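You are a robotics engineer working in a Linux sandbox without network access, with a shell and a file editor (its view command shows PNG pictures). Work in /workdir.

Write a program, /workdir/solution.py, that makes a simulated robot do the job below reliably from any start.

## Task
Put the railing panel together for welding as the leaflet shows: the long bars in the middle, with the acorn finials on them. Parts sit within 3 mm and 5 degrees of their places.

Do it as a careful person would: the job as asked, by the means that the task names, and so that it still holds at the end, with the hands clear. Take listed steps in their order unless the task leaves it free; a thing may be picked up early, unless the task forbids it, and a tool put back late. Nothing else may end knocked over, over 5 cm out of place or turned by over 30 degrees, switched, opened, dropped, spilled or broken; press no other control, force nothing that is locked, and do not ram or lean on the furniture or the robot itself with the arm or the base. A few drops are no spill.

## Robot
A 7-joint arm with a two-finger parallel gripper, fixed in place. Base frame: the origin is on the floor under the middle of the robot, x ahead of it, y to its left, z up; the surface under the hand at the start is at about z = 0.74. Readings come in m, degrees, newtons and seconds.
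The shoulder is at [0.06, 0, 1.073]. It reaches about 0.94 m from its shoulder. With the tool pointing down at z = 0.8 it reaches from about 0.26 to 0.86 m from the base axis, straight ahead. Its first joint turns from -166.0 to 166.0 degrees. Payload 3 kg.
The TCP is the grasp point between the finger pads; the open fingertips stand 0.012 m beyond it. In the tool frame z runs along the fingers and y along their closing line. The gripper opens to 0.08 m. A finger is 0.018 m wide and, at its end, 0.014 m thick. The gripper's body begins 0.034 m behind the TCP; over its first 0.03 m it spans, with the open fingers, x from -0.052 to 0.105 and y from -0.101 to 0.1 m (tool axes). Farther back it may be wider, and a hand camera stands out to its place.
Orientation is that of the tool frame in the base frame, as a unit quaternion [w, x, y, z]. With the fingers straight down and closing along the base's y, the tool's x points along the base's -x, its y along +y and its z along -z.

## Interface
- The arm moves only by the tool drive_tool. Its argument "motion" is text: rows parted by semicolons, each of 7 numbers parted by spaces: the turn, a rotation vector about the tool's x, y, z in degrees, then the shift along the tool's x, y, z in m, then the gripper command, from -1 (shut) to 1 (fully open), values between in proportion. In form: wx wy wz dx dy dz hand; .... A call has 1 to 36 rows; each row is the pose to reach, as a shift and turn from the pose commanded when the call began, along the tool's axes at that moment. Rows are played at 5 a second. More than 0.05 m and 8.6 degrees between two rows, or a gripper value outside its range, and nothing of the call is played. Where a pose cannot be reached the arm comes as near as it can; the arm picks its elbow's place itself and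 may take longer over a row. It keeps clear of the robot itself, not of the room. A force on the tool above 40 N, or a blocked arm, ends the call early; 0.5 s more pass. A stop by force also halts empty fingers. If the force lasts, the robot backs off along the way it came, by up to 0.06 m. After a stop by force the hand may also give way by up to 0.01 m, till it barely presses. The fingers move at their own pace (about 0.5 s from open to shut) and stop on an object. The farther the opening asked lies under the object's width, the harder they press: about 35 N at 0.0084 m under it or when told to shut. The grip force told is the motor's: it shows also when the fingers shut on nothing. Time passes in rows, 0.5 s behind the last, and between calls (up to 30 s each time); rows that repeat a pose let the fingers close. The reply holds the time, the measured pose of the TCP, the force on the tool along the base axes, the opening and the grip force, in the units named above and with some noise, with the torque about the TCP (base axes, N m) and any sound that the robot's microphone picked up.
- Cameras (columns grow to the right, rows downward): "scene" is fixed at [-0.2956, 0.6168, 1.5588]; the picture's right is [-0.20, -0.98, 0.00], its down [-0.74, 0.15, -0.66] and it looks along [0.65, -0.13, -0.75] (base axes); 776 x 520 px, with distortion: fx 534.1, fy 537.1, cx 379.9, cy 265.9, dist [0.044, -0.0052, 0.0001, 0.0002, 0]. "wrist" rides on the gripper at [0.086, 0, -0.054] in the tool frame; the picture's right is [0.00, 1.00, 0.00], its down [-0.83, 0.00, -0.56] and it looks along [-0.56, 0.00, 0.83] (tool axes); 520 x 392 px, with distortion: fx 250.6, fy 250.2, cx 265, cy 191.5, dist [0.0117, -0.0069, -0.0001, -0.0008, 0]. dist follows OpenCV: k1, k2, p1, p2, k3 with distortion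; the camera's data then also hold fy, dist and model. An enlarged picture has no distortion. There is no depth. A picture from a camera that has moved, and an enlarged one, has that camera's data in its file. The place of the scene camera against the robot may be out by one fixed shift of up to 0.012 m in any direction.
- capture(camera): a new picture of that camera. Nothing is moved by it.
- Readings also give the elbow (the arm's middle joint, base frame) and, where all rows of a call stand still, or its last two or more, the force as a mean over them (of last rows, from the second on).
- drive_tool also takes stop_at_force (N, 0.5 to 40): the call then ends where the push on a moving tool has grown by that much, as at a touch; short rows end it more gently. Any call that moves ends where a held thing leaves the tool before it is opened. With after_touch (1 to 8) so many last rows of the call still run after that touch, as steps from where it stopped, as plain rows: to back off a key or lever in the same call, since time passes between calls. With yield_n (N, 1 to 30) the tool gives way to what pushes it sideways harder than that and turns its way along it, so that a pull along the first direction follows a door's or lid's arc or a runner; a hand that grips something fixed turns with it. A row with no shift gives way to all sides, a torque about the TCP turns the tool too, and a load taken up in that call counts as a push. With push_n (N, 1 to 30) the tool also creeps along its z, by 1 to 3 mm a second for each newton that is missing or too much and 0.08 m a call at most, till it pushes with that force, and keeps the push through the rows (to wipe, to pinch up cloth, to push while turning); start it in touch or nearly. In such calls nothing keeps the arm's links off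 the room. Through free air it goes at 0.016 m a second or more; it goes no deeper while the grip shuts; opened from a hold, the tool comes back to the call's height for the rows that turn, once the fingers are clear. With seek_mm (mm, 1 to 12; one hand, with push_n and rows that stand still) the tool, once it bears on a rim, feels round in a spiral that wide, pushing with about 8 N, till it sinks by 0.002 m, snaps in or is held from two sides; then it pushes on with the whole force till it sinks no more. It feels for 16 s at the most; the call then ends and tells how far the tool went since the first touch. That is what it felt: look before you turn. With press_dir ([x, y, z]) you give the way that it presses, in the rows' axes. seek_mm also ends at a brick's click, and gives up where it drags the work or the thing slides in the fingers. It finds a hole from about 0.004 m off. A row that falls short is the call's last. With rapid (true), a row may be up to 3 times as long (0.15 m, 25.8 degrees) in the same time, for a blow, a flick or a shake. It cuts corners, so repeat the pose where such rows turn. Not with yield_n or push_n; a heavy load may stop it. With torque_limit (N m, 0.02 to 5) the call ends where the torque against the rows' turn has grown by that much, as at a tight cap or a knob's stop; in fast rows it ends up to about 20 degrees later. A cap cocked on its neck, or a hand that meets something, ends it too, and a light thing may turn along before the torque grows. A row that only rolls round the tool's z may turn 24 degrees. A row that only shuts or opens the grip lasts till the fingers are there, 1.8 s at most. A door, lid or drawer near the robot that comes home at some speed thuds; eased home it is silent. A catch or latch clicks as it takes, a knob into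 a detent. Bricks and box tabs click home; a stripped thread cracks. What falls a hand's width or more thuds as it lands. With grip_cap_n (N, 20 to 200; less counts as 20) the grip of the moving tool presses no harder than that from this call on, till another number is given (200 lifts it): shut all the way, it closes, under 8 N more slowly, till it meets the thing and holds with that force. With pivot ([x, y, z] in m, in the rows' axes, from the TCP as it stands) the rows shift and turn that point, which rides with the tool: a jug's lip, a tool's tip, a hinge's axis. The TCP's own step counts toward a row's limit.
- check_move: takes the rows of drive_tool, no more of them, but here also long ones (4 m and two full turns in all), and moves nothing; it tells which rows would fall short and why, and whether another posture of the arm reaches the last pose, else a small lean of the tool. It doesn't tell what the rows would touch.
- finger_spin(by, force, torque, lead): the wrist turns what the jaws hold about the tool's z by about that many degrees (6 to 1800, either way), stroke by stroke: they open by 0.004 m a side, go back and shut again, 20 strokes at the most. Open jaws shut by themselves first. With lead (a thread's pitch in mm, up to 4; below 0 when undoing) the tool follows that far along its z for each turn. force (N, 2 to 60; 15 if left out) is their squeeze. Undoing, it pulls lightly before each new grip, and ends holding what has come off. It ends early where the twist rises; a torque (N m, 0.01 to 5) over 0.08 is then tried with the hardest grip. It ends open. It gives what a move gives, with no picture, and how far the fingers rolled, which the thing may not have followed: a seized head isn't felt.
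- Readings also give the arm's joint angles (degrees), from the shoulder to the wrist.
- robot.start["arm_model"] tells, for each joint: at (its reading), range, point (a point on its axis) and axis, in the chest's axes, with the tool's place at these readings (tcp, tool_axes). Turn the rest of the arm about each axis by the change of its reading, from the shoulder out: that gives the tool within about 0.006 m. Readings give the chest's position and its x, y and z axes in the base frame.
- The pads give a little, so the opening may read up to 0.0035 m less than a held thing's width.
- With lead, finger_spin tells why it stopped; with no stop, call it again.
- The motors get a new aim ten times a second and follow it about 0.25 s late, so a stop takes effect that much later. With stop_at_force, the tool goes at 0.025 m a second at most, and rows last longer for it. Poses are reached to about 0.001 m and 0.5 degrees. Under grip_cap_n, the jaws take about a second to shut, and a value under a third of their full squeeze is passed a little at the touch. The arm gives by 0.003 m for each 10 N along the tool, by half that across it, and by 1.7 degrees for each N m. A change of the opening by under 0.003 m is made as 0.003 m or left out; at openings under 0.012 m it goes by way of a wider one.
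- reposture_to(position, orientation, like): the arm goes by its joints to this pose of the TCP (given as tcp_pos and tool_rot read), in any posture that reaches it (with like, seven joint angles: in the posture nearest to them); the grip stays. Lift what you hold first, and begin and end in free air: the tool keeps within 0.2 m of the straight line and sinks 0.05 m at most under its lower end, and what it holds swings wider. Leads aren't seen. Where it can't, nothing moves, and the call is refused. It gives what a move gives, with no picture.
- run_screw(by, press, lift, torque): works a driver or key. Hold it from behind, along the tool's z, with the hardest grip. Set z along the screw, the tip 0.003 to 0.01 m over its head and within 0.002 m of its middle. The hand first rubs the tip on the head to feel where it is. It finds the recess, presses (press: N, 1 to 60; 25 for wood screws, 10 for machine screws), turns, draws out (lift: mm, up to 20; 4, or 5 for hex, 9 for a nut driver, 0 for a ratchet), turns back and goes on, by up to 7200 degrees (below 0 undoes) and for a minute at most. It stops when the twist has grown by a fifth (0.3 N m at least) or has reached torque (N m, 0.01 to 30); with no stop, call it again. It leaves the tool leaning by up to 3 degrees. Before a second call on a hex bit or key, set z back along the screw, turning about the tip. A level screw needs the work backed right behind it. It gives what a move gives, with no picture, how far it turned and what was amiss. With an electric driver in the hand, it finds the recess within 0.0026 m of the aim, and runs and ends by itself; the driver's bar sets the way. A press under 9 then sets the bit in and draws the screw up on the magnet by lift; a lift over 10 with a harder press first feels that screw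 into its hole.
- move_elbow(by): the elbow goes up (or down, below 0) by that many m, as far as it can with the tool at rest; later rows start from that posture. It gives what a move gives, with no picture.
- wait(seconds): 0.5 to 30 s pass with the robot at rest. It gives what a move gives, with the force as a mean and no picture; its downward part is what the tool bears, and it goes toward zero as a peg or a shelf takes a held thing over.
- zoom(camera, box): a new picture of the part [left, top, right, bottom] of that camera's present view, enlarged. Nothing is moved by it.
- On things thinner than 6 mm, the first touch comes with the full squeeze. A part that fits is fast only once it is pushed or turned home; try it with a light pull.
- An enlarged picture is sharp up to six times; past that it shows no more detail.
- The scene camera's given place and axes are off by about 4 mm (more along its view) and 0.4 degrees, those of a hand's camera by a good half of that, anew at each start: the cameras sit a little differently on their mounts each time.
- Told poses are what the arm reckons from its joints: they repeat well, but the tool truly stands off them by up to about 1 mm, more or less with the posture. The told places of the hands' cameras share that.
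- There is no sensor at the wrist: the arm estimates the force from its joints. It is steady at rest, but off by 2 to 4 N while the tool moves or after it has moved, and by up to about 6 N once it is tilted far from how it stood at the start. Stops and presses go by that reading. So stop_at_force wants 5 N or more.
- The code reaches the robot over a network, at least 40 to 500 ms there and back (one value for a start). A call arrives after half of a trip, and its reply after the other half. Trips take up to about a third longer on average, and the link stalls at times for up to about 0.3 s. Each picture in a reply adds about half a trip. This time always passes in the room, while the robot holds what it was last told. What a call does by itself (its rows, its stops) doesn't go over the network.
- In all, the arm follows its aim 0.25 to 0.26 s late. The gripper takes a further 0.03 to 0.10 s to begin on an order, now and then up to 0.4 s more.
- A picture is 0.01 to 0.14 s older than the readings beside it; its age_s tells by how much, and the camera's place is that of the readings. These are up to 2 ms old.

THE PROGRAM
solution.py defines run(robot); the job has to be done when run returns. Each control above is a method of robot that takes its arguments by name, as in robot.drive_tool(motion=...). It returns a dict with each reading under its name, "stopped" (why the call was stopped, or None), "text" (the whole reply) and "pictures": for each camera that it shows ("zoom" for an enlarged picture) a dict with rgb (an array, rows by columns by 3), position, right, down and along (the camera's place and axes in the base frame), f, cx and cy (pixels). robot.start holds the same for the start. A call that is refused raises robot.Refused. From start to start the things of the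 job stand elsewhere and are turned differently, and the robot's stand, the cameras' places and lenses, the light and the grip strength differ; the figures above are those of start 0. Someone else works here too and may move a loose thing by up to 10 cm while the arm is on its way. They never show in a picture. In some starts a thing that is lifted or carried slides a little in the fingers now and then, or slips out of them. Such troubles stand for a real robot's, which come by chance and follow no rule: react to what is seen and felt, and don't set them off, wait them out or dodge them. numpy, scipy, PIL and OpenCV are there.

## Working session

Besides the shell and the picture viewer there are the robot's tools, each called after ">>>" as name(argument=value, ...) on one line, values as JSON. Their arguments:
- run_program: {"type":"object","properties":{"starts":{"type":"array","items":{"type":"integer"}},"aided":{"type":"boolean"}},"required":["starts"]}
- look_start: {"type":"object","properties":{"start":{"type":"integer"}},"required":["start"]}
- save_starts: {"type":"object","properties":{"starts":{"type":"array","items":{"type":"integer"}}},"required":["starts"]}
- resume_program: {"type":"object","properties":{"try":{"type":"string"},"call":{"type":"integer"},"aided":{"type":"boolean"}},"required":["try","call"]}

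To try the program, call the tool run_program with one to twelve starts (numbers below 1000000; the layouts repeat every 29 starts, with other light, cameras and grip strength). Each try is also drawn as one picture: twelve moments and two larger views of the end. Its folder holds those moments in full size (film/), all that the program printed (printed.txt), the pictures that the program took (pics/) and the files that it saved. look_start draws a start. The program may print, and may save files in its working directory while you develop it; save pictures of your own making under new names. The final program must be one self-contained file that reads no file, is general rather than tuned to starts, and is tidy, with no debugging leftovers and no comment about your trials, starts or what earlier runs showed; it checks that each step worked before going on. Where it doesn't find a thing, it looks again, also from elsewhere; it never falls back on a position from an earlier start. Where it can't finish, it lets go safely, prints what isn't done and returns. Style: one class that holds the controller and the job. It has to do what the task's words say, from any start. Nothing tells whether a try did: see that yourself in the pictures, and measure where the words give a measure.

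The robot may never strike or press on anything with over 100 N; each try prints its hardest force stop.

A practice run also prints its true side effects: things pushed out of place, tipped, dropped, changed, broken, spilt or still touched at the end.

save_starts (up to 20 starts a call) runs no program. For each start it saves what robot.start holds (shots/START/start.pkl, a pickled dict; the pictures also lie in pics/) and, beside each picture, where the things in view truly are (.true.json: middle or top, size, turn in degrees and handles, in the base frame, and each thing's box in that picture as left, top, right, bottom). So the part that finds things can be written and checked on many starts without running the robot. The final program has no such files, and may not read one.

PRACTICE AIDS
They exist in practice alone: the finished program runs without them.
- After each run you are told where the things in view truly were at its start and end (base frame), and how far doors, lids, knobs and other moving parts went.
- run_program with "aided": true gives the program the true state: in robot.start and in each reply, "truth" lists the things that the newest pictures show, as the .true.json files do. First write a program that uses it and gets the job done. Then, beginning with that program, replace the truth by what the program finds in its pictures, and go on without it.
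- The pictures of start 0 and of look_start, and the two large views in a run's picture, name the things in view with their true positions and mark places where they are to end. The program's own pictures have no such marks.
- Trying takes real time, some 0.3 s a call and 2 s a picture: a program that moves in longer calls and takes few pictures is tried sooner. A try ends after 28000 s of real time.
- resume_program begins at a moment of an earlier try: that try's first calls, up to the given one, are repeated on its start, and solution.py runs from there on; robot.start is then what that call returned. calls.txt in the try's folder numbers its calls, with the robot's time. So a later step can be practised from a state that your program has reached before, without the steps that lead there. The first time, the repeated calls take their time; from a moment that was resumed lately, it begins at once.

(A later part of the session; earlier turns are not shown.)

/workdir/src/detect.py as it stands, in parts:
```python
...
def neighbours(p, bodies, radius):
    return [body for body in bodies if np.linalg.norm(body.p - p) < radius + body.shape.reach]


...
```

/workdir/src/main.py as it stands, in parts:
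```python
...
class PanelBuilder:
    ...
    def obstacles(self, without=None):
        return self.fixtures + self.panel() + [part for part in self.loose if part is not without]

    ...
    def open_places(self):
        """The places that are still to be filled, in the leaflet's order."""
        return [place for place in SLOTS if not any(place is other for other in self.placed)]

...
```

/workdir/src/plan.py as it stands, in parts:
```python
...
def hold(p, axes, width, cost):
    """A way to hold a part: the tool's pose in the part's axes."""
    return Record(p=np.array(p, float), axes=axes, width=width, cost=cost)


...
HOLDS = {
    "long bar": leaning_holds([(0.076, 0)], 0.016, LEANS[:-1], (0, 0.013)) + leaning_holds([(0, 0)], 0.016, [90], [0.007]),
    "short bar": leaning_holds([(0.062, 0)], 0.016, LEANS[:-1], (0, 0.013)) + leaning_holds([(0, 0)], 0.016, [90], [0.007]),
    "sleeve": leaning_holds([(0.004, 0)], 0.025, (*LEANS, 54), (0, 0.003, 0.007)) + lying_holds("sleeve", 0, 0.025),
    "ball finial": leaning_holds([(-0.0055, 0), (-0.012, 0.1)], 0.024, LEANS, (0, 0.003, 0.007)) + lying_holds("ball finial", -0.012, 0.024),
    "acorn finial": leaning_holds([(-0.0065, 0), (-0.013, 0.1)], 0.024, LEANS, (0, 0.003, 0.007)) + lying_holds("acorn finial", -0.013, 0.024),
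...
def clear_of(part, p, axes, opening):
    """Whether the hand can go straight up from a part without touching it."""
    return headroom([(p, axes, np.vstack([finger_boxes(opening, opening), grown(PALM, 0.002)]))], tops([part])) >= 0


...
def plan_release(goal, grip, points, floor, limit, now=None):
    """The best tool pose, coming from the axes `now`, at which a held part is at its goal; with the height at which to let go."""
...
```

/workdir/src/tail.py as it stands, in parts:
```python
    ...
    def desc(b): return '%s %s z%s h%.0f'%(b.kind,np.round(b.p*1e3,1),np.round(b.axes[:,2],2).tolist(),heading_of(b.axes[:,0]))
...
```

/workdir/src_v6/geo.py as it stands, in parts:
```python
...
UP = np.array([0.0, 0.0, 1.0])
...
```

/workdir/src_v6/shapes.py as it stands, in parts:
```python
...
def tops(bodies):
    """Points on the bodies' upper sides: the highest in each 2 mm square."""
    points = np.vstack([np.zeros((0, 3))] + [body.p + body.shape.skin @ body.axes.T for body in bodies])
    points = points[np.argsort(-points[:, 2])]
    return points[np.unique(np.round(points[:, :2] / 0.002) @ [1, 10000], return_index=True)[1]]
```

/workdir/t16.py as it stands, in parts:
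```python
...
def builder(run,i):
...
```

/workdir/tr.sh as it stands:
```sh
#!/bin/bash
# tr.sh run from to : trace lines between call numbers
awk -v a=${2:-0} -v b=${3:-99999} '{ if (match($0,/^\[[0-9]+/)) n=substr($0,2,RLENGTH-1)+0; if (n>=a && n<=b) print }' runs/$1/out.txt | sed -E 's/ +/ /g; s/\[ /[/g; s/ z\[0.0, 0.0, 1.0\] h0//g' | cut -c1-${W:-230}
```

```bash
cd /workdir && cat src/detect.py
```

```text
CELL, CELLS = 0.003, 800
CORNER = SHOULDER[:2] - CELL * CELLS / 2
FLAT = [level(0), level(90)]
LEAFLET_LEAN = np.radians(27)
SEED_HEIGHT = 0.015
ON_EDGE = turn([np.pi / 2, 0, 0])


def blueness(view):
    if "blue" not in view.fields:
        rgb = cv2.GaussianBlur(view.rgb.astype(np.float32), (0, 0), 0.8) + 4
        view.fields["blue"] = np.log(rgb[..., 2] / rgb[..., 0])
    return view.fields["blue"]


def covered(view, table):
    """From 0 where the picture is as blue as the bare table around to 1 where it shows something else."""
    if "covered" not in view.fields:
        blue = blueness(view) - table.white
        coarse = blue[::4, ::4]
        weight = np.clip((coarse - 0.2) / 0.15, 0, 1) ** 2
        usual = (cv2.GaussianBlur(coarse * weight, (0, 0), 8) + 0.025) / (cv2.GaussianBlur(weight, (0, 0), 8) + 0.05)
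        view.fields["covered"] = np.clip((0.78 - blue / cv2.resize(usual, blue.shape[::-1])) / 0.22, 0, 1)
    return view.fields["covered"]


def outlined(view, table):
    """Like `covered`, but without the glare, which fades into the bare table with no edge between."""
    blue = cv2.GaussianBlur(blueness(view), (0, 0), 1.5) - table.white
    even = (np.linalg.norm(edge_field(view, 2.0), axis=2) < 0.6) & (np.hypot(*np.gradient(blue)) < 0.03) & (blue > 0.06)
    labels = ndimage.label(cv2.morphologyEx(even.astype(np.uint8), cv2.MORPH_OPEN, np.ones((5, 5))))[0]
    bare = np.bincount(labels.ravel(), (0.75 - covered(view, table)).ravel()) > 100
    bare[0] = False
    return covered(view, table) * (1 - cv2.dilate(bare[labels].astype(np.uint8), np.ones((5, 5))))


def warm(view, table):
    """1 where the picture shows wood or brass."""
    return (blueness(view) < table.white - 0.15).astype(np.float32)


def from_above(view, image, z):
    """A picture as it falls on the level plane at a height, on the plan's grid."""
    lens = np.array([[view.f, 0, view.centre[0]], [0, view.f, view.centre[1]], [0, 0, 1]])
    plane = view.axes.T @ np.column_stack([CELL * level(0), CELL * level(90), np.append(CORNER, z) - view.eye])
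    flat = cv2.warpPerspective(image.astype(np.float32), lens @ plane, (CELLS, CELLS), flags=cv2.WARP_INVERSE_MAP | cv2.INTER_LINEAR)
    steps = np.arange(CELLS, dtype=np.float32)
    return flat * (plane[2, 0] * steps + plane[2, 1] * steps[:, None] + plane[2, 2] > 0.05)


def cell_place(index, z):
    """The place of a cell of the plan, given by its flat index."""
    return np.append(CORNER + CELL * np.array(divmod(index, CELLS))[::-1], z)


def find_table(views, z):
    """The light's colour on the white fingers, and for each cell of the plan how far inside the table's edge it lies."""
    fingers = [blueness(view)[(view.usable == 0) & (view.rgb.min(axis=2) > 100) & (view.rgb.max(axis=2) < 250)] for view in views]
    table = Record(z=z, white=float(np.median(np.concatenate(fingers))))
    votes = sum(from_above(view, (0.5 - covered(view, table)) * view.usable, z) for view in views)
    labels = ndimage.label(cv2.morphologyEx((votes > 0.2).astype(np.uint8), cv2.MORPH_OPEN, np.ones((13, 13))))[0]
    sizes = np.bincount(labels.ravel())
    sizes[0] = 0
    hull = cv2.convexHull(cv2.findNonZero((sizes[labels] > 0.25 * sizes.max()).astype(np.uint8)))
    table.inset = CELL * cv2.distanceTransform(cv2.fillConvexPoly(np.zeros((CELLS, CELLS), np.uint8), hull, 1), cv2.DIST_L2, 5)
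    return table


def find_leaflet(views, table):
    """Finds the leaning leaflet by its lower edge, and strikes the ground that it stands on from the table."""
    front = thing("front", UP * table.z, shape=loose_shape([box([-0.21, -0.03, 0], [0.21, 0.03, 0.1])]))
    field = plan(views, table, (), [covered(view, table) for view in views], table.z + 0.002)
    bare = cv2.morphologyEx((field < 0).astype(np.uint8), cv2.MORPH_OPEN, np.ones((5, 5)))
    field[CELL * cv2.distanceTransform(1 - bare, cv2.DIST_L2, 5) > 0.065] = 0
    front, match = match_footprint(field, front)
    if match < 0.45:
        return []
    axes = front.axes if front.axes[:, 1] @ (front.p - SHOULDER) > 0 else front.axes @ turn(UP * np.pi)
    leaflet = thing("leaflet", front.p - 0.03 * axes[:, 1], axes @ turn([-LEAFLET_LEAN, 0, 0]))
    leaflet = slide(leaflet, views, (), FLAT, 0.03)[0]
    for window in (0.012, 0.004):
        leaflet = fit(leaflet, views, (), [(d, 0.02) for d in FLAT], [(UP, 5)], window)[0]
    rows, columns = CELL * np.indices((CELLS, CELLS))
    offsets = np.dstack([columns, rows]) + CORNER - leaflet.p[:2]
    along, behind = offsets @ leaflet.axes[:2, 0], offsets @ unit(leaflet.axes[:2, 2])
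    table.inset = np.minimum(table.inset, np.maximum(np.maximum(np.abs(along) - 0.21, -behind), 0)).astype(np.float32)
    for view in views:
        view.fields.pop("table")
    return [leaflet]


def table_inset(table, points):
    """How far inside the table's edge points lie."""
    cells = np.clip(np.round((points[..., :2] - CORNER) / CELL).astype(int), 0, CELLS - 1)
    return table.inset[cells[..., 1], cells[..., 0]]


def telling(view, table, known):
    """The pixels that would show the bare table if there were nothing on it but the known things."""
    if "table" not in view.fields:
        rows, columns = np.indices(view.usable.shape)
        rays = np.dstack([columns - view.centre[0], rows - view.centre[1], np.full(rows.shape, view.f)]) @ view.axes.T
        ground = view.eye + rays * ((table.z - view.eye[2]) / np.minimum(rays[..., 2:], -1e-3))
        view.fields["table"] = view.usable * (table_inset(table, ground) > 0.008)
    spread = 2 * int(1 + 0.002 * view.f / (view.eye[2] - table.z)) + 1
    return view.fields["table"] * (1 - cv2.dilate(silhouette(view, known).astype(np.uint8), np.ones((spread, spread))))


def plan(views, table, known, images, z):
    """What the pictures' images agree on at a height: up to 0.5 where they are all set, -0.5 where clear, 0 where unseen."""
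    total, count = 0.0, 0.0
    for view, image in zip(views, images):
        weight = telling(view, table, known) * (3 - 2 * image)
        total, count = total + from_above(view, (image - 0.5) * weight, z), count + from_above(view, weight, z)
    return total / np.maximum(count, 1) * (table.inset > 0)


def match_footprint(field, body):
    """Where a body's footprint, turned any way about the vertical, best matches a plan; and how well (up to 1)."""
    count = int((body.shape.reach + 0.025) / CELL)
    rows, columns = CELL * np.mgrid[-count:count + 1, -count:count + 1]
    gap = np.min([distance(body, np.dstack([body.p[0] + columns, body.p[1] + rows, np.full(rows.shape, body.p[2] + z)]))
                  for z in (0.003, 0.02)], axis=0)
    inside, around = gap < 0, (gap > 0.006) & (gap < 0.02)
    kernel = (inside / inside.sum() - around / around.sum()).astype(np.float32)
    left, top, width, height = cv2.boundingRect((field != 0).astype(np.uint8))
    best = (0.0, 0, 0)
    for heading in np.arange(0, 180, 3.0) if width else ():
        turned = cv2.warpAffine(kernel, cv2.getRotationMatrix2D((count, count), -heading, 1), kernel.shape)
        _, score, _, (column, row) = cv2.minMaxLoc(cv2.filter2D(field[top:top + height, left:left + width], -1, turned, borderType=cv2.BORDER_CONSTANT))
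        best = max(best, (score, (top + row) * CELLS + left + column, heading))
    return moved(body, cell_place(best[1], body.p[2]), turn(UP * np.radians(best[2])) @ body.axes), best[0]


def best_views(views, p, count=3):
    """The views that show a place most nearly from above."""
    showing = [view for view in views if sample(view.usable, project(view, p)[0][None, None])[0, 0] > 0.5]
    return sorted(showing, key=lambda view: unit(p - view.eye)[2])[:count]


def settle(body, views, others, window):
    """Fits a body that rests on a level face; it keeps its height unless the pictures are clearly against that."""
    turns = [] if stands(body) else [(UP, 10)]
    fitted, share = fit(body, views, others, [(d, 0.01) for d in FLAT] + [(UP, 0.0007)], turns, window)
    if abs(fitted.p[2] - body.p[2]) < 0.002:
        fitted.p[2] = body.p[2]
    return fitted, share


def best_of(pairs, count=1):
    """The best of (body, merit) pairs."""
    return sorted(pairs, key=lambda pair: -pair[1])[:count]


def refind(body, views, others, radius):
    """Measures a resting thing again within a radius of where it was; returns it with the share of it that fits."""
    return best_of(settle(guess, views, others, 0.003) for guess in (body, slide(body, views, others, FLAT, radius)[0]))[0]


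def fit_freely(body, views, others):
    """Fits a body that may lean any way."""
    for window in (0.006, 0.003):
        body, share = fit(body, views, others, [(d, 0.005) for d in np.eye(3)], [(d, 15) for d in np.eye(3)], window)
    return body, share


def lying(kind, z):
    """A round part as it lies on its side on a face at a height."""
    solid = SHAPES[kind].solids[0]
    heights = [(np.max(solid.radii * np.cos(t) - solid.heights * np.sin(t)), t) for t in np.radians(np.arange(-6, 6.1, 0.5))]
    height, tilt = min(heights)
    return thing(kind, UP * (z + height), turn([0, np.pi / 2 - tilt, 0]))


def standing(kind, z):
    return thing(kind, UP * (z + SHAPES[kind].half[2]))


def stands(body):
    """Whether a body is round and upright, and so the same from all sides."""
    return body.shape.solids[0].round and abs(body.axes[2, 2]) > 0.99


def steady_rests(kind, z):
    """The ways in which a part stays put on a face at a height, the handiest first."""
    rests = [standing(kind, z)] * ("bar" not in kind) + ([] if kind == "rail" else [lying(kind, z)])
    return rests[::-1] if kind == "ring" else rests


def rolled(rail, angle):
    """A rail that lies flat, rolled about its length by an angle in degrees and again resting on the same face."""
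    axes, skin = rail.axes @ turn([np.radians(angle), 0, 0]), rail.shape.skin
    return moved(rail, rail.p + UP * ((skin @ rail.axes[2]).min() - (skin @ axes[2]).min()), axes)


def long_axis(body):
    return body.axes[:, body.shape.half.argmax()]


def spot_block(body, views, table, known):
    """Where a long thing that rests on the table as `body` does seems to be; with the matches of its footprint and its edges."""
    wooden = body.shape.tone == "wood"
    images = [warm(view, table) if wooden else covered(view, table) * (1 - warm(view, table)) for view in views]
    body, match = match_footprint(plan(views, table, known, images, table.z + 0.01), body)
    near = best_views(views, body.p)
    body, share = settle(slide(body, near, known, FLAT, 0.012)[0], near, known, 0.006)
    return body, match, share


def find_block(kind, views, table, known):
    """A list of the base, the rack or the tray; empty if it is not to be seen."""
    body, match, share = spot_block(thing(kind, UP * table.z), views, table, known)
    return [body] if match > 0.5 and share > 0.4 and match + share > 1.15 else []


def find_propped(body, views, others, lifts):
    """A long part with its ends raised from those of `body` by two of the lifts; with its share."""
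    along, length = long_axis(body), 2 * body.shape.half.max()
    poses = [((a + b) / 2, np.cross(along, UP) * np.arcsin((a - b) / length)) for a, b in itertools.product(lifts, repeat=2) if abs(a - b) < 0.085]
    guesses = [slide(moved(body, body.p + lift * UP, turn(UP * np.radians(swing)) @ turn(tilt) @ body.axes), views, others, FLAT, 0.024)
               for lift, tilt in poses for swing in (-3, 0, 3)]
    return best_of(fit_freely(guess, views, others) for guess, _ in best_of(guesses, 5))[0]


def filled(body, views, table, others):
    """The shares of a body's picture that are not bare table, and that are warm in colour."""
    masks = [silhouette(view, [body]) * view.usable * ~silhouette(view, others) for view in views]
    area = max(sum(mask.sum() for mask in masks), 1)
    return [float(sum((mask * image(view, table)).sum() for view, mask in zip(views, masks)) / area) for image in (covered, warm)]


def rack_bars(rack, kind):
    """Bars of a kind as they would stand in each hole of a rack."""
    return [thing(kind, rack.p + x * rack.axes[:, 0] + (0.004 + SHAPES[kind].half[2]) * UP) for x in RACK_HOLES]


def bars_in(rack, views, table, known):
    """The bars that stand in a rack."""
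    found = []
    for guesses in zip(rack_bars(rack, "long bar"), rack_bars(rack, "short bar")):
        tips = [slide(tip_of(bar), views, known, FLAT, 0.006) for bar in guesses]
        tip, match = max(tips, key=lambda pair: pair[1])
        bar = thing(tip.kind, tip.p)
        if match > 0.4 and slide(bar, views, known, FLAT, 0.002)[1] > 0.4 and filled(bar, views, table, known)[0] > 0.6:
            found.append(bar)
    return found


def neighbours(p, bodies, radius):
    return [body for body in bodies if np.linalg.norm(body.p - p) < radius + body.shape.reach]


def still_there(body, views, table, known):
    """Whether pictures show a thing where it was."""
    near, others = best_views(views, body.p), [other for other in neighbours(body.p, known, 0.15) if other is not body]
    seen, share = refind(body, near, others, 0.004)
    return share > 0.5 and np.linalg.norm(seen.p - body.p) < 0.003 and filled(seen, near, table, others)[0] > 0.5


def clashes(body, others, depth=0.0025):
    """Whether a body would reach into one of the others."""
    skin = body.p + body.shape.skin[::4] @ body.axes.T
    return any(distance(other, skin, hollow=True).min() < -depth for other in neighbours(body.p, others, body.shape.reach))


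def overlap(body, views, table, clear):
    """From 0 to 1, how well a body matches what covers the table in and around its picture, among the `clear` pixels."""
    both, either = 120, 200
    for view, pixels in zip(views, clear):
        mask, spread = silhouette(view, [body]), 2 * int(0.006 * view.f / project(view, body.p)[1]) + 1
        patch = covered(view, table) * pixels * cv2.dilate(mask.astype(np.uint8), np.ones((spread, spread)))
        both, either = both + patch[mask].sum(), either + pixels[mask].sum() + patch[~mask].sum()
    return float(both / either)


def identify(seed, views, table, known, kinds):
    """The part, standing, lying or leaning, that best explains the pictures near a place just over a face; and its merit."""
    others, ground = neighbours(seed, known, 0.15), seed - SEED_HEIGHT * UP
    clear = [telling(view, table, known) for view in views]

    def tried(body, heading):
        body, match = slide(moved(body, body.p + ground, turn(UP * np.radians(heading)) @ body.axes), views, others, FLAT, 0.014)
        return body, 0.0 if clashes(body, others, 0.005) else match * overlap(body, views, table, clear)

    def rated(body, share):
        if (filled(body, views, table, others)[1] > 0.4) != (body.shape.tone == "brass") or clashes(body, others):
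            return body, 0.0
        return body, (share + slide(body, views, others, FLAT, 0.0005)[1] + overlap(body, views, table, clear)) / 3

    guesses = best_of([tried(standing(kind, 0), 0) for kind in kinds], 3)
    results = [rated(*settle(body, views, others, 0.003)) for body, _ in guesses]
    if best_of(results)[0][1] < 0.72:
        for kind in (kind for kind in kinds if "bar" not in kind):
            guesses += best_of([tried(lying(kind, 0), heading) for heading in range(0, 360 if "finial" in kind else 180, 15)], 2)
        results += [rated(*settle(body, views, others, 0.003)) for body, _ in best_of(guesses[len(results):], 4)]
    if best_of(results)[0][1] < 0.62 and best_of(guesses)[0][1] > 0.15:
        for body, _ in best_of(guesses, 3):
            body, share = fit_freely(body, views, others)
            results.append(rated(body, share - 0.2))
    return best_of(results)[0]


def ledges(bodies):
    """Places just over the upper faces of blocks, where a fallen part could lie."""
    places = []
    for body in bodies:
        for solid in body.shape.solids if body.kind in ("base", "rack", "tray", "rail") else ():
            counts = np.maximum(np.round(solid.half[:2] / 0.011), 1)
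            for x, y in itertools.product(*((2 * np.arange(count) + 1) / count - 1 for count in counts)):
                places.append(body.p + body.axes @ (solid.centre + solid.half * [x, y, 1]) + SEED_HEIGHT * UP)
    return places


def taken(p, bodies):
    return any(distance(body, p) < 0.008 for body in bodies)


def places_near(p, radius, places):
    return [q for q in places if np.linalg.norm((q - p)[:2]) < radius]


def strange_places(views, table, known, image=covered, height=SEED_HEIGHT):
    """Places where something unknown stands on the table up to a height: the middles of flat rings, then the clearest first."""
    field = 2 * np.maximum(plan(views, table, known, [image(view, table) for view in views], table.z + height), 0)
    rows, columns = CELL * np.mgrid[-10:11, -10:11]
    wall, sector = np.exp(-((np.hypot(rows, columns) - 0.0228) / 0.002) ** 2), np.floor(np.arctan2(rows, columns) / np.pi * 4) % 8
    arcs = np.sort([cv2.filter2D(field, -1, wall * (sector == k) * 8 / wall.sum()) for k in range(8)], axis=0)
    lumps, places = cv2.GaussianBlur(field, (0, 0), 0.007 / CELL), []
    for score, least in ((arcs[2:5].mean(axis=0) - 2 * lumps, 0.15), (lumps, 0.2)):
        peaks = np.flatnonzero((score > least) & (score == cv2.dilate(score, np.ones((9, 9)))))
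        places += [cell_place(index, table.z + SEED_HEIGHT) for index in peaks[np.argsort(-score.ravel()[peaks])]]
    return [p for p in places if radius_of(p) < 0.93 and not taken(p, known)]
```

```bash
cd /workdir && cat src/vision.py; cat t16.py t18.py t48.py t50.py; cat ed.py
```

```text
def project(view, points):
    """Pixels and depths of points."""
    local = (points - view.eye) @ view.axes
    depth = np.maximum(local[..., 2], 1e-3)
    return view.centre + view.f * local[..., :2] / depth[..., None], depth


def pixel_motion(view, points, motion):
    """How far the pixels of points move when the points make a small motion."""
    return (project(view, points + 1e-4 * motion)[0] - project(view, points)[0]) / 1e-4


def in_frame(view, pixels, border=2):
    height, width = view.rgb.shape[:2]
    return (pixels >= border).all(axis=-1) & (pixels[..., 0] < width - 1 - border) & (pixels[..., 1] < height - 1 - border)


def hidden(points, eye, body, margin):
    """Which points are hidden from the eye by a body."""
    rays = unit(eye - points)
    nearest = ((body.p - points) * rays).sum(axis=1)
    close = np.linalg.norm(points + rays * nearest[:, None] - body.p, axis=1) < body.shape.reach + margin + 0.001
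    result = np.zeros(len(points), bool)
    if close.any():
        steps = nearest[close, None] + np.arange(-body.shape.reach, body.shape.reach, 0.002)
        ahead = (steps > 0.0005) & (steps < np.linalg.norm(eye - points[close], axis=1)[:, None])
        gaps = distance(body, points[close, None] + steps[..., None] * rays[close, None], hollow=True)
        result[close] = ((gaps < margin) & ahead).any(axis=1)
    return result


def outline(body, view, others=()):
    """Points on the visible edges of a body, and the picture's unit normals across them."""
    edges = body.shape.edges
    sight = (view.eye - body.p) @ body.axes - edges[:, :3]
    one, other = (edges[:, 6:9] * sight).sum(axis=1) > 0, (edges[:, 9:12] * sight).sum(axis=1) > 0
    keep = (one != other) | ((edges[:, 12] > 0) & one)
    keep &= in_frame(view, project(view, body.p + edges[:, :3] @ body.axes.T)[0], -40)
    edges, sight = edges[keep], sight[keep]
    tangents = np.where(edges[:, 12:] > 0, edges[:, 3:6], unit(np.cross(edges[:, 6:9] + edges[:, 9:12], sight)))
    points, tangents = body.p + edges[:, :3] @ body.axes.T, tangents @ body.axes.T
    seen = ~hidden(points, view.eye, body, -0.0003)
    for cover in others:
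        seen[seen] = ~hidden(points[seen], view.eye, cover, 0.0003)
    along = unit(pixel_motion(view, points[seen], tangents[seen]))
    return points[seen], np.column_stack([along[:, 1], -along[:, 0]])


def silhouette(view, bodies):
    """Mask of the pixels that bodies cover."""
    total = np.zeros(view.rgb.shape[:2], np.uint8)
    rim = np.array([level(a) for a in range(0, 360, 15)])
    signs = np.array(list(itertools.product((-1, 1), repeat=3)))

    def hull_mask(body, pieces):
        mask = np.zeros_like(total)
        for piece in pieces:
            pixels, depth = project(view, body.p + piece @ body.axes.T)
            if depth.max() > 0.01:
                hull = cv2.convexHull(np.clip(pixels * 16, -1e6, 1e6).astype(np.int32))
                cv2.fillConvexPoly(mask, hull, 1, shift=4)
        return mask

    for body in bodies:
        for solid in body.shape.solids:
            if not solid.round:
                total |= hull_mask(body, [solid.centre + signs * solid.half])
                continue
            rings = [r * rim + z * UP for r, z in zip(solid.radii, solid.heights)]
            mask = hull_mask(body, [np.vstack(pair) for pair in zip(rings, rings[1:])])
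            if solid.bore > 0.02:
                ends = [hull_mask(body, [solid.bore * rim + z * UP]) for z in solid.heights[[0, -1]]]
                mask &= 1 - (ends[0] & ends[1])
            total |= mask
    return total > 0


def sample(image, pixels):
    """Bilinear look-up at a two-dimensional array of pixels."""
    return cv2.remap(image, pixels.astype(np.float32), None, cv2.INTER_LINEAR, borderMode=cv2.BORDER_CONSTANT)


def smoothed(view, sigma):
    """The picture on a scale on which edges in light and shade weigh alike."""
    return cv2.GaussianBlur(np.sqrt(view.rgb.astype(np.float32) + 8), (0, 0), sigma)


def edge_field(view, sigma):
    """Per pixel, the doubled direction of its edge, of length near 1 on any clear edge."""
    if sigma not in view.fields:
        image = smoothed(view, sigma)
        gx, gy = (cv2.Sobel(image, cv2.CV_32F, *d, scale=sigma / 8) for d in ((1, 0), (0, 1)))
        xx, yy, xy = (gx * gx).sum(axis=2), (gy * gy).sum(axis=2), (gx * gy).sum(axis=2)
        view.fields[sigma] = np.dstack([xx - yy, 2 * xy]) / (xx + yy + 0.2 ** 2)[..., None]
    return view.fields[sigma]


def slide(body, views, others, directions, radius):
    """Moves a body along two directions to where its edges match best; returns it with the match (0 to 1)."""
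    sights = [(view, *outline(body, view, others)) for view in views]
    sights = [(view, points, normals) for view, points, normals in sights if len(points) >= 12]
    if not sights:
        return body, 0.0
    scales = [view.f / np.median(project(view, points)[1]) for view, points, _ in sights]
    step = max(radius / 12, 0.0005, 1 / max(scales))
    count = int(np.ceil(radius / step))
    grid = step * np.array([g for g in itertools.product(range(-count, count + 1), repeat=2) if np.hypot(*g) <= count + 0.5])
    match, seen = 0.0, 0.0
    for (view, points, normals), scale in zip(sights, scales):
        pick = np.linspace(0, len(points) - 1, min(len(points), 150)).astype(int)
        points, (nx, ny) = points[pick], normals[pick].T
        moves = np.stack([pixel_motion(view, points, d) for d in directions])
        where = project(view, points)[0] + np.tensordot(grid, moves, 1)
        field = sample(edge_field(view, float(np.clip(2.0 ** np.round(np.log2(step * scale)), 1, 8))), where)
        usable = sample(view.usable, where)
        match = match + ((field[..., 0] * (nx * nx - ny * ny) + field[..., 1] * 2 * nx * ny) * usable).sum(axis=1)
        seen = seen + usable.sum(axis=1)
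    match = match / np.maximum(seen, 60)
    best = match.argmax()
    return moved(body, body.p + grid[best] @ np.array(directions)), float(match[best])


def find_edges(view, points, normals, window):
    """For each outline point, the offset in pixels to the picture's nearest clear edge, its weight, and if it is in view.

    An edge is put where the light itself changes fastest, since blur moves it on any other scale."""
    if "light" not in view.fields:
        view.fields["even"] = smoothed(view, 0.9)
        view.fields["light"] = cv2.GaussianBlur((view.rgb.astype(np.float32) / 255) ** 2.2, (0, 0), 0.9)
    steps = np.arange(-np.ceil(window) - 2.5, np.ceil(window) + 2.6, 0.5)
    line = project(view, points)[0][:, None] + steps[:, None] * normals[:, None]
    along = np.column_stack([-normals[:, 1], normals[:, 0]])[:, None]
    profiles = [np.mean([sample(view.fields[name], line + k * along) for k in (-1.5, 0, 1.5)], axis=0) for name in ("even", "light")]
    strength, change = (np.linalg.norm(colours[:, 2:] - colours[:, :-2], axis=2) for colours in profiles)
    left, middle, right, strength, steps = change[:, :-2], change[:, 1:-1], change[:, 2:], strength[:, 1:-1], steps[2:-2]
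    clear = strength ** 2 / (strength ** 2 + 0.2 ** 2)
    merit = ((middle >= left) & (middle > right)) * clear * strength ** 0.25 * np.exp(-(steps / window) ** 2)
    row, best = np.arange(len(points)), merit.argmax(axis=1)
    a, b, c = left[row, best], middle[row, best], right[row, best]
    offsets = steps[best] + 0.25 * np.clip((c - a) / np.maximum(2 * b - a - c, 1e-9), -1, 1)
    usable = (sample(view.usable, line[:, [0, -1]]) > 0.99).all(axis=1)
    return offsets, clear[row, best] * (merit[row, best] > 0) * usable, usable


def edge_rows(body, view, others, window, motions):
    """Matches a body's outline to a picture: how each match answers to the motions, its offset and its weight.

    Offsets are in units of an edge's usual error. A motion is a shift, a turn and the point that it turns about."""
    points, normals = outline(body, view, others)
    if len(points) < 12:
        return Record(slopes=np.zeros((0, len(motions))), offsets=np.zeros(0), weights=np.zeros(0), spans=np.zeros(0), due=0)
    scale = view.f / np.median(project(view, points)[1])
    tolerance = max(0.7, 0.0002 * scale)
    span = max(window * scale, 1.8 * tolerance)
    offsets, weights, usable = find_edges(view, points, normals, span)
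    slopes = [(pixel_motion(view, points, v + np.cross(w, points - about)) * normals).sum(axis=1) for v, w, about in motions]
    return Record(slopes=np.column_stack(slopes) / tolerance, offsets=offsets / tolerance, weights=weights,
                  spans=np.full(len(points), span / tolerance), due=max(usable.sum(), 0.3 * len(points)))


def robust_step(rows, amounts):
    """The step that best meets the matches, where each amount is expected within 1 of zero; and the share that it meets."""
    slopes, offsets, weights, spans = (np.concatenate([getattr(r, name) for r in rows]) for name in ("slopes", "offsets", "weights", "spans"))
    step = np.zeros(len(amounts))
    for narrowing in np.geomspace(1, 1 / 3, 6):
        trust = 0.2 * weights / (1 + ((offsets - slopes @ step) / np.maximum(spans * narrowing, 1)) ** 2) ** 2
        step = np.linalg.solve((slopes.T * trust) @ slopes + np.eye(len(step)), (slopes.T * trust) @ offsets - amounts)
    met = weights * (np.abs(offsets - slopes @ step) < 1.5)
    return step, float(met.sum() / max(sum(r.due for r in rows), 20))


def freedoms(shifts, turns):
    """Shift and turn vectors of (direction, spread) pairs; turns spread in degrees."""
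    linear = [np.multiply(d, spread) for d, spread in shifts] + [np.zeros(3)] * len(turns)
    angular = [np.zeros(3)] * len(shifts) + [np.multiply(d, np.radians(spread)) for d, spread in turns]
    return np.array(linear), np.array(angular)


def fit(body, views, others, shifts, turns=(), window=0.002):
    """Fits a body to the edges in pictures by the given shifts and turns; returns it with the share of it that fits."""
    linear, angular = freedoms(shifts, turns)
    start, amounts, share = body, np.zeros(len(linear)), 0.0
    for narrowing in (1, 0.6, 0.35, 0.2) if views else ():
        motions = [(v, w, body.p) for v, w in zip(linear, angular)]
        step, share = robust_step([edge_rows(body, view, others, window * narrowing, motions) for view in views], amounts)
        amounts += step
        body = moved(start, start.p + amounts @ linear, turn(amounts @ angular) @ start.axes)
    return body, share


def mount_view(view, mount):
    """Sets a view's camera from its told place and the error of its mounting: a shift and a turn in camera axes."""
    eye, axes = view.told
    view.eye, view.axes = eye + axes @ mount[:3], axes @ turn(mount[3:])


def wrist_view(picture, mount, p, axes, opening, held=()):
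    """An enlarged wrist picture with its camera, the hand in it, and the pixels that the hand and its load leave usable."""
    told = (np.array(picture["position"]), np.column_stack([picture[name] for name in ("right", "down", "along")]))
    view = Record(rgb=picture["rgb"], told=told, f=picture["f"], centre=np.array([picture["cx"], picture["cy"]]), fields={})
    mount_view(view, mount)
    view.hand = thing("hand", p, axes, loose_shape([box(*span) for span in [*finger_boxes(opening, opening), PALM[0]]]))
    view.frame = np.pad(np.ones(np.subtract(view.rgb.shape[:2], 4), np.float32), 2)
    spread = 2 * int(1 + view.f / 125) + 1
    view.usable = view.frame * (1 - cv2.dilate(silhouette(view, [view.hand, *held]).astype(np.uint8), np.ones((spread, spread))))
    return view


def calibrate(base, views):
    """Finds the camera's mounting error and the base's pose together from views in different attitudes."""
    linear, angular = freedoms([(level(0), 0.01), (level(90), 0.01), (UP, 0.0005)], [(UP, 3)])
    spread = np.array([0.002, 0.002, 0.003, 0.005, 0.005, 0.005])
    start, amounts = base, np.zeros(10 + 3 * len(views))
    for window in (0.005, 0.004, 0.003, 0.002, 0.001, 0.0006, 0.0004):
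        rows = []
        for k, view in enumerate(views):
            mount_view(view, amounts[4:10] * spread)
            sway = np.kron(np.eye(len(views))[:, k:k + 1], 0.0004 * np.eye(3))
            view.eye = view.eye + amounts[10:] @ sway
            motions = [(v, w, base.p) for v, w in zip(linear, angular)]
            motions += [(-view.axes @ m[:3], -view.axes @ m[3:], view.eye) for m in np.diag(spread)]
            motions += [(-v, np.zeros(3), base.p) for v in sway]
            rows.append(edge_rows(base, view, (), window, motions))
        step, share = robust_step(rows, amounts)
        amounts += step
        base = moved(start, start.p + amounts[:4] @ linear, turn(amounts[:4] @ angular) @ start.axes)
    return amounts[4:10] * spread, base, share


def tip_of(bar):
    """A standing bar with only the edges of its upper end."""
    edges = bar.shape.edges
    return thing(bar.kind, bar.p, bar.axes, Record(**{**vars(bar.shape), "edges": edges[edges[:, 2] > bar.shape.half[2] - 0.02]}))
from dv import *
exec(open('/workdir/src/main.py').read())
def builder(run,i):
    L=load('runs/'+run)
    while 'world' not in L[i]: i+=1
    w=L[i]['world'];B=object.__new__(PanelBuilder);T=[thing(*t) for t in w['things']]
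    B.floor=w['floor'];B.mount=w['mount'];B.load=None;B.p=np.array(L[i]['tcp']);B.axes=rot_of({'tool_rot':L[i]['rot']});B.setbacks=0
    B.base=[t for t in T if t.kind=='base'][0];B.fixtures=[t for t in T if t.kind in('leaflet','tray','rack','unknown')]
    B.placed=[s for s in SLOTS if any(t.kind==s.kind and np.linalg.norm(t.p-B.seat(s).p)<1e-5 for t in T)]
    B.loose=[t for t in T if t.kind in HOLDS and not any(np.linalg.norm(t.p-B.seat(s).p)<1e-5 for s in B.placed)]
    V=[wview(l) for l in L[:14] if l['name']=='zoom' and l['tag']=='sweep'];B.table=find_table(V,B.floor);find_leaflet(V,B.table);B.L=L
    return B
def desc(b): return '%s %s z%s h%.0f'%(b.kind,np.round(b.p*1e3,1),np.round(b.axes[:,2],2).tolist(),heading_of(b.axes[:,0]))
def mdesc(c,m): return (round(c,1),m and ('pick',attitude(m.pick[1]).round(),'grip',(m.grip.p*1e3).round(1),'rel',attitude(m.release.axes).round(),m.release.margin,round(m.release.rise*1e3)))
if __name__=='__main__':
    B=builder('010_start33',772);place=B.open_places()[0]
    for part in [p for p in B.loose if p.kind=='ball finial']:
        print(desc(part));oth=B.obstacles(without=part);pts=tops(oth)
        print([(round(attitude(g.axes)[1]),round(plan_pick(part,g,pts,B.floor,40)[0],1)) for g in HOLDS[part.kind] if abs(g.p[2])<.1 and plan_pick(part,g,pts,B.floor,40)[1]])
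        for goal in B.resting_places(part):
            t=time.time();print('  ',desc(goal.body),mdesc(*plan_move(part,goal,oth,B.floor)),mdesc(*B.plan_for(goal.body,place,oth)),round(time.time()-t,1))
from t16 import *
def trial(B,part):
    place=[p for p in B.open_places() if p.kind==part.kind][0];t=time.time()
    print(desc(part),'direct',mdesc(*B.plan_for([part],place,B.obstacles())))
    for goal in B.resting_places(part):
        if B.plan_for([goal.body],place,B.obstacles(without=part))[1]:
            c,m=plan_move([part],goal,B.obstacles(),B.floor)
            if m: print('   restage',desc(goal.body),mdesc(c,m));break
    r=plan_push(part,B.obstacles(without=part),B.base,B.table)
    print('   push',r and (r.p*1e3,attitude(r.axes),r.shift*1e3,r.opening,r.squeeze),round(time.time()-t))
if __name__=='__main__':
    B=builder('010_start33',772)
    for part in [p for p in B.loose if p.kind=='ball finial']: trial(B,part)
    B=builder('010_start36',540)
    for part in [p for p in B.loose if p.kind=='rail']: trial(B,part)
from t22 import *
import sys
def simulate(B,part,log):
    """mimic prepare()"""
    place=[p for p in SLOTS if p.kind==part.kind][-1 if part.kind=='rail' else 0]
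    for n in range(5):
        if B.plan_for([part],place,B.obstacles())[1]: log.append('direct');return True
        oth=B.obstacles(without=part)
        if any(plan_pick(part,g,tops(neighbours(part.p,oth,.4)),B.floor,60)[1] for g in HOLDS[part.kind]):
            for goal in B.resting_places(part):
                if B.plan_for([goal.body],place,oth)[1] and plan_move([part],goal,B.obstacles(),B.floor)[1]: log.append('restage');return True
        r=plan_push(part,oth,B.base,B.table)
        if not r: log.append('NO PUSH');return False
        sh=r.shift-unit(r.shift)*r.run_up
        part.p,part.axes=slid(part,part.p,part.axes,sh,r.yaw)
        log.append(('hook' if r.dip else 'drag' if not r.run_up else 'shove')+'%.0f/y%.0f/p%.0f'%(np.linalg.norm(sh)*1e3,r.yaw,attitude(r.axes)[1]))
    return False
if __name__=='__main__':
    B=builder('019_start26',430);part=[p for p in B.loose if p.kind=='rail'][0]
    log=[];t=time.time();print(simulate(B,part,log),log,desc(part),time.time()-t)
from t48 import *
kind=sys.argv[1].replace('_',' ');r0,r1=map(float,sys.argv[2:4]);N=int(sys.argv[4]);rng=np.random.default_rng(int(sys.argv[5]))
runs=sys.argv[6:]
for run in runs:
    T=open(f'runs/{run}/out.txt').read().split('\n')
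    call=int([l for l in T if '===== '+kind in l][0].split()[0][1:])
    B=builder(run,call);keep=[p for p in B.loose if p.kind!=kind];n=0
    while n<N:
        rest=steady_rests(kind,B.floor)[0]
        sp=polar(rng.uniform(-60,100),rng.uniform(r0,r1),0);h=rng.uniform(0,180) if kind!='rail' else rng.normal(90,25)
        part=moved(rest,rest.p+sp,turn(UP*np.radians(bearing(sp)+h))@rest.axes)
        B.loose=keep
        if table_inset(B.table,centre_line(part)).min()<.03 or min(distance(o,part.p+part.shape.skin[::4]@part.axes.T).min() for o in B.obstacles())<.012: continue
        near=min((distance(o,part.p+part.shape.skin[::4]@part.axes.T).min(),o.kind) for o in B.obstacles())
        n+=1;B.loose=keep+[part];log=[];t=time.time();d0='r%.0f rel%.0f near %.0f %s'%(radius_of(part.p)*1e3,h,near[0]*1e3,near[1])
        ok=simulate(B,part,log);print(run,'OK  ' if ok else 'FAIL',d0,log,'%.0fs'%(time.time()-t),flush=True)
import re
def path(f): return '/workdir/src/'+f+('' if f.endswith('.py') else '.py')
def sub(f,a,b,n=1):
    s=open(path(f)).read(); assert s.count(a)>=1,(f,a); open(path(f),'w').write(s.replace(a,b) if n==0 else s.replace(a,b,n))
def swap(f,name,new,indent=None):
    """replace a def or method by new text"""
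    s=open(path(f)).read()
    indent='    ' if '\n    def '+name+'(' in s and '\ndef '+name+'(' not in s else ''
    a=s.index('\n'+indent+'def '+name+'(')+1
    m=re.search(r'\n\n'+(indent+r'(def |# )' if indent else r'\n\S'),s[a:])
    b=a+m.start()+1 if m else len(s)
    if not new: b+=1 if indent else 2
    open(path(f),'w').write(s[:a]+new.lstrip('\n')+s[b:])
```

```bash
cd /workdir && cat > t60.py <<'E'
from t18 import *
B=builder('021_start15',550)
print([desc(p) for p in B.loose]); print(desc(B.base))
place=B.open_places()[0];print(place.kind)
seat=B.seat(place)
for dz in (0,-0.0005,-0.001,-0.0015,-0.003):
  for g in HOLDS['acorn finial'][:1]:
    grip=hold(g.p+UP*dz,g.axes,0.0242,0)
    r=plan_release(Record(body=seat,fall=0,care=400),grip,tops(neighbours(seat.p,B.obstacles(),.4)),B.floor,60)
    print(dz,r[0],clear_of(seat,seat.p+seat.axes@grip.p,seat.axes@grip.axes,0.04))
E
python t60.py; W=200 ./tr.sh 021_start15 540 580; grep -n -i "ring" runs/021_start16/out.txt | head -30
```

```text
['acorn finial [174.9 709.6 764.9] z[0.0, 0.0, 1.0] h0']
base [482.  287.7 740.1] z[0.0, 0.0, 1.0] h71
acorn finial
0 0.0 True
-0.0005 0.0 True
-0.001 0.0 True
-0.0015 inf False
-0.003 inf False
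[544 1046s] feel True [-0.1 0.1 -0.6] [-1.7, -0.2, 0.3]
[546 1048s] gripped 0.0237 [0.92, 0.92, 0.85, 0.85]
[550 1054s] load [0.3 0. -1.5] [0.1 -0.6 -0. ] True 0.79
[550 1054s] base [-0.3 0.3 0.3] 0.01 tips [0.7 0.2 0. ] [0.82, 0.74]
Setback: the hand has no room to set the acorn finial in.
[551 1058s] set down acorn finial [236.6 403. 764.9] z[0.0, 0.0, 1.0] h156
[551 1058s] set down acorn finial [236.6 403. 753.7] z[-0.91, 0.4, 0.05] h156
[551 1058s] set down acorn finial [236.6 403. 753.7] z[0.91, -0.4, 0.05] h-24
[551 1058s] set down acorn finial [236.6 403. 753.7] z[-0.93, -0.36, 0.05] h-159
[551 1058s] set down acorn finial [236.6 403. 753.7] z[-0.36, 0.93, 0.05] h111
[551 1058s] set down acorn finial [236.6 403. 753.7] z[0.36, -0.93, 0.05] h-69
[551 1058s] set down acorn finial [236.6 403. 753.7] z[0.93, 0.36, 0.05] h21
[551 1058s] set down acorn finial [236.6 403. 753.7] z[0.4, 0.91, 0.05] h66
[551 1058s] set down acorn finial [236.6 403. 753.7] z[-0.4, -0.91, 0.05] h-114
[551 1058s] set down acorn finial [236.6 403. 765.1] z[0.01, -0.0, 1.0] h3
Setback: there is no spot to put the acorn finial down.
[552 1063s] set down acorn finial [236.6 403. 764.9] z[0.0, 0.0, 1.0] h156
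[552 1063s] set down acorn finial [236.6 403. 753.7] z[-0.91, 0.4, 0.05] h156
[552 1063s] set down acorn finial [236.6 403. 753.7] z[0.91, -0.4, 0.05] h-24
[552 1063s] set down acorn finial [236.6 403. 753.7] z[-0.93, -0.36, 0.05] h-159
[552 1063s] set down acorn finial [236.6 403. 753.7] z[-0.36, 0.93, 0.05] h111
[552 1063s] set down acorn finial [236.6 403. 753.7] z[0.36, -0.93, 0.05] h-69
[552 1063s] set down acorn finial [236.6 403. 753.7] z[0.93, 0.36, 0.05] h21
[552 1063s] set down acorn finial [236.6 403. 753.7] z[0.4, 0.91, 0.05] h66
[552 1063s] set down acorn finial [236.6 403. 753.7] z[-0.4, -0.91, 0.05] h-114
[552 1063s] set down acorn finial [236.6 403. 765.1] z[0.01, -0.0, 1.0] h3
Setback: there is no spot to put the acorn finial down.
[553 1067s] set down acorn finial [236.6 403. 764.9] z[0.0, 0.0, 1.0] h156
[553 1067s] set down acorn finial [236.6 403. 753.7] z[-0.91, 0.4, 0.05] h156
[553 1067s] set down acorn finial [236.6 403. 753.7] z[0.91, -0.4, 0.05] h-24
[553 1067s] set down acorn finial [236.6 403. 753.7] z[-0.93, -0.36, 0.05] h-159
[553 1067s] set down acorn finial [236.6 403. 753.7] z[-0.36, 0.93, 0.05] h111
[553 1067s] set down acorn finial [236.6 403. 753.7] z[0.36, -0.93, 0.05] h-69
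[553 1067s] set down acorn finial [236.6 403. 753.7] z[0.93, 0.36, 0.05] h21
[553 1067s] set down acorn finial [236.6 403. 753.7] z[0.4, 0.91, 0.05] h66
[553 1067s] set down acorn finial [236.6 403. 753.7] z[-0.4, -0.91, 0.05] h-114
[553 1067s] set down acorn finial [236.6 403. 765.1] z[0.01, -0.0, 1.0] h3
Setback: there is no spot to put the acorn finial down.
[554 1072s] set down acorn finial [236.6 403. 764.9] z[0.0, 0.0, 1.0] h156
[554 1072s] set down acorn finial [236.6 403. 753.7] z[-0.91, 0.4, 0.05] h156
[554 1072s] set down acorn finial [236.6 403. 753.7] z[0.91, -0.4, 0.05] h-24
[554 1072s] set down acorn finial [236.6 403. 753.7] z[-0.93, -0.36, 0.05] h-159
[554 1072s] set down acorn finial [236.6 403. 753.7] z[-0.36, 0.93, 0.05] h111
[554 1072s] set down acorn finial [236.6 403. 753.7] z[0.36, -0.93, 0.05] h-69
[554 1072s] set down acorn finial [236.6 403. 753.7] z[0.93, 0.36, 0.05] h21
[554 1072s] set down acorn finial [236.6 403. 753.7] z[0.4, 0.91, 0.05] h66
[554 1072s] set down acorn finial [236.6 403. 753.7] z[-0.4, -0.91, 0.05] h-114
[554 1072s] set down acorn finial [236.6 403. 765.1] z[0.01, -0.0, 1.0] h3
Setback: there is no spot to put the acorn finial down.
[555 1076s] set down acorn finial [236.6 403. 764.9] z[0.0, 0.0, 1.0] h156
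[555 1076s] set down acorn finial [236.6 403. 753.7] z[-0.91, 0.4, 0.05] h156
[555 1076s] set down acorn finial [236.6 403. 753.7] z[0.91, -0.4, 0.05] h-24
[555 1076s] set down acorn finial [236.6 403. 753.7] z[-0.93, -0.36, 0.05] h-159
[555 1076s] set down acorn finial [236.6 403. 753.7] z[-0.36, 0.93, 0.05] h111
[555 1076s] set down acorn finial [236.6 403. 753.7] z[0.36, -0.93, 0.05] h-69
[555 1076s] set down acorn finial [236.6 403. 753.7] z[0.93, 0.36, 0.05] h21
[555 1076s] set down acorn finial [236.6 403. 753.7] z[0.4, 0.91, 0.05] h66
[555 1076s] set down acorn finial [236.6 403. 753.7] z[-0.4, -0.91, 0.05] h-114
[555 1076s] set down acorn finial [236.6 403. 765.1] z[0.01, -0.0, 1.0] h3
Setback: there is no spot to put the acorn finial down.
[556 1081s] set down acorn finial [236.6 403. 764.9] z[0.0, 0.0, 1.0] h156
[556 1081s] set down acorn finial [236.6 403. 753.7] z[-0.91, 0.4, 0.05] h156
[556 1081s] set down acorn finial [236.6 403. 753.7] z[0.91, -0.4, 0.05] h-24
[556 1081s] set down acorn finial [236.6 403. 753.7] z[-0.93, -0.36, 0.05] h-159
[556 1081s] set down acorn finial [236.6 403. 753.7] z[-0.36, 0.93, 0.05] h111
[556 1081s] set down acorn finial [236.6 403. 753.7] z[0.36, -0.93, 0.05] h-69
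[556 1081s] set down acorn finial [236.6 403. 753.7] z[0.93, 0.36, 0.05] h21
[556 1081s] set down acorn finial [236.6 403. 753.7] z[0.4, 0.91, 0.05] h66
[556 1081s] set down acorn finial [236.6 403. 753.7] z[-0.4, -0.91, 0.05] h-114
[556 1081s] set down acorn finial [236.6 403. 765. ] z[0.01, -0.0, 1.0] h3
Setback: there is no spot to put the acorn finial down.
[557 1086s] set down acorn finial [236.6 403. 764.9] z[0.0, 0.0, 1.0] h156
[557 1086s] set down acorn finial [236.6 403. 753.7] z[-0.91, 0.4, 0.05] h156
[557 1086s] set down acorn finial [236.6 403. 753.7] z[0.91, -0.4, 0.05] h-24
[557 1086s] set down acorn finial [236.6 403. 753.7] z[-0.93, -0.36, 0.05] h-159
[557 1086s] set down acorn finial [236.6 403. 753.7] z[-0.36, 0.93, 0.05] h111
[557 1086s] set down acorn finial [236.6 403. 753.7] z[0.36, -0.93, 0.05] h-69
[557 1086s] set down acorn finial [236.6 403. 753.7] z[0.93, 0.36, 0.05] h21
[557 1086s] set down acorn finial [236.6 403. 753.7] z[0.4, 0.91, 0.05] h66
[557 1086s] set down acorn finial [236.6 403. 753.7] z[-0.4, -0.91, 0.05] h-114
[557 1086s] set down acorn finial [236.6 403. 765.1] z[0.01, -0.0, 1.0] h3
Setback: there is no spot to put the acorn finial down.
[558 1090s] set down acorn finial [236.6 403. 764.9] z[0.0, 0.0, 1.0] h156
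[558 1090s] set down acorn finial [236.6 403. 753.7] z[-0.91, 0.4, 0.05] h156
[558 1090s] set down acorn finial [236.6 403. 753.7] z[0.91, -0.4, 0.05] h-24
[558 1090s] set down acorn finial [236.6 403. 753.7] z[-0.93, -0.36, 0.05] h-159
[558 1090s] set down acorn finial [236.6 403. 753.7] z[-0.36, 0.93, 0.05] h111
[558 1090s] set down acorn finial [236.6 403. 753.7] z[0.36, -0.93, 0.05] h-69
[558 1090s] set down acorn finial [236.6 403. 753.7] z[0.93, 0.36, 0.05] h21
[558 1090s] set down acorn finial [236.6 403. 753.7] z[0.4, 0.91, 0.05] h66
[558 1090s] set down acorn finial [236.6 403. 753.7] z[-0.4, -0.91, 0.05] h-114
[558 1090s] set down acorn finial [236.6 403. 765. ] z[0.01, -0.0, 1.0] h3
Setback: there is no spot to put the acorn finial down.
[559 1095s] set down acorn finial [236.6 403. 764.9] z[0.0, 0.0, 1.0] h156
[559 1095s] set down acorn finial [236.6 403. 753.7] z[-0.91, 0.4, 0.05] h156
[559 1095s] set down acorn finial [236.6 403. 753.7] z[0.91, -0.4, 0.05] h-24
[559 1095s] set down acorn finial [236.6 403. 753.7] z[-0.93, -0.36, 0.05] h-159
[559 1095s] set down acorn finial [236.6 403. 753.7] z[-0.36, 0.93, 0.05] h111
[559 1095s] set down acorn finial [236.6 403. 753.7] z[0.36, -0.93, 0.05] h-69
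[559 1095s] set down acorn finial [236.6 403. 753.7] z[0.93, 0.36, 0.05] h21
[559 1095s] set down acorn finial [236.6 403. 753.7] z[0.4, 0.91, 0.05] h66
[559 1095s] set down acorn finial [236.6 403. 753.7] z[-0.4, -0.91, 0.05] h-114
[559 1095s] set down acorn finial [236.6 403. 765.1] z[0.01, -0.0, 1.0] h3
Setback: there is no spot to put the acorn finial down.
[560 1099s] set down acorn finial [236.6 403. 764.9] z[0.0, 0.0, 1.0] h156
[560 1099s] set down acorn finial [236.6 403. 753.7] z[-0.91, 0.4, 0.05] h156
[560 1099s] set down acorn finial [236.6 403. 753.7] z[0.91, -0.4, 0.05] h-24
[560 1099s] set down acorn finial [236.6 403. 753.7] z[-0.93, -0.36, 0.05] h-159
[560 1099s] set down acorn finial [236.6 403. 753.7] z[-0.36, 0.93, 0.05] h111
[560 1099s] set down acorn finial [236.6 403. 753.7] z[0.36, -0.93, 0.05] h-69
[560 1099s] set down acorn finial [236.6 403. 753.7] z[0.93, 0.36, 0.05] h21
[560 1099s] set down acorn finial [236.6 403. 753.7] z[0.4, 0.91, 0.05] h66
[560 1099s] set down acorn finial [236.6 403. 753.7] z[-0.4, -0.91, 0.05] h-114
[560 1099s] set down acorn finial [236.6 403. 765. ] z[0.01, -0.0, 1.0] h3
Setback: there is no spot to put the acorn finial down.
Not done: acorn finial, acorn finial
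[560 1099s] thuds []
[560 1099s] end real 1447 cpu 135
12:[72 150s] study [897.  282.  754.7]  ['ring [905.8 283.3 763.7] z[0.9, 0.44, 0.0] h26'] [0.82]
14:[80 164s] study [876.  192.  754.7]  ['ring [871.1 194.1 763.7] z[0.18, 0.98, 0.0] h80'] [0.84]
15:[84 172s] study [735.   -3.  754.7]  ['ring [731.3  -2.4 763.7] z[-0.67, 0.74, 0.0] h132'] [0.85]
17:      short 162 665; long  198 700; short 233 736; long  268 771; rail 568 235; rail 730 264; sleev 561 477; ball  494 596; acorn 341 670; sleev 165 842; sleev 258 570; ball  305 603; sleev 415 759; acorn 595 533; ring 906 283; ring 871 194; ring 731 -2
50:      rail 568 235; rail 730 264; sleev 561 477; ball  494 596; acorn 341 670; sleev 165 842; sleev 258 570; ball  305 603; sleev 415 759; acorn 595 533; ring 906 283; ring 871 194; ring 731 -2; short 162 664
77:      rail 568 235; rail 730 264; ball  494 596; acorn 341 670; sleev 165 842; ball  305 603; sleev 415 759; acorn 595 533; ring 906 283; ring 871 194; ring 731 -2; sleev 489 474
116:[352 726s] ===== ring 0.0
117:[352 726s] pick ring [731.3  -2.4 763.7] z[-0.67, 0.74, 0.0] h132 att [222.1  -0.   -0. ] grip [-13.   26.5   0. ] rel [-54.9 -10.    0. ] 0.0015 0.013
124:[375 773s]   misfit ring 0.22 [0.75, 0.75] [-0.4 -0.3  0.4] [-0.   0.   0.4]
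125:[375 773s] ===== ring -0.066
126:[375 773s] pick ring [871.1 194.1 763.7] z[0.18, 0.98, 0.0] h80 att [169.6 -15.   -0. ] grip [13. 21.  0.] rel [125.2  15.   -0. ] 0.003 0.006
133:[396 817s]   misfit ring 0.61 [0.7, 0.7] [ 1.8  0.2 -0.1] [ 0. -0. -0.]
134:[396 817s] ===== ring 0.066
135:[396 817s] push ring [905.8 283.3 763.7] z[0.9, 0.44, 0.0] h26
137:Setback: the hand cannot get at the ring.
139:      rail 568 235; ball  494 596; acorn 341 670; ball  305 603; acorn 595 533; ring 906 283
140:[413 870s] ===== ring 0.066
141:[413 870s] push ring [905.8 283.3 763.7] z[0.9, 0.44, 0.0] h26
143:Setback: the hand cannot get at the ring.
146:      rail 568 235; ball  494 596; acorn 341 670; ball  305 603; acorn 595 533; ring 906 283
147:[429 927s] ===== ring 0.066
148:[429 927s] push ring [905.8 283.3 763.7] z[0.9, 0.44, 0.0] h26
150:Setback: the hand cannot get at the ring.
152:      rail 568 235; ball  494 596; acorn 341 670; ball  305 603; acorn 595 533; ring 906 283
153:[444 979s] ===== ring 0.066
154:[444 979s] push ring [905.8 283.3 763.7] z[0.9, 0.44, 0.0] h26
156:Setback: the hand cannot get at the ring.
159:      rail 568 235; ball  494 596; acorn 341 670; ball  305 603; acorn 595 533; ring 906 283
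160:[462 1039s] ===== ring 0.066
161:[462 1039s] push ring [905.8 283.3 763.7] z[0.9, 0.44, 0.0] h26
```

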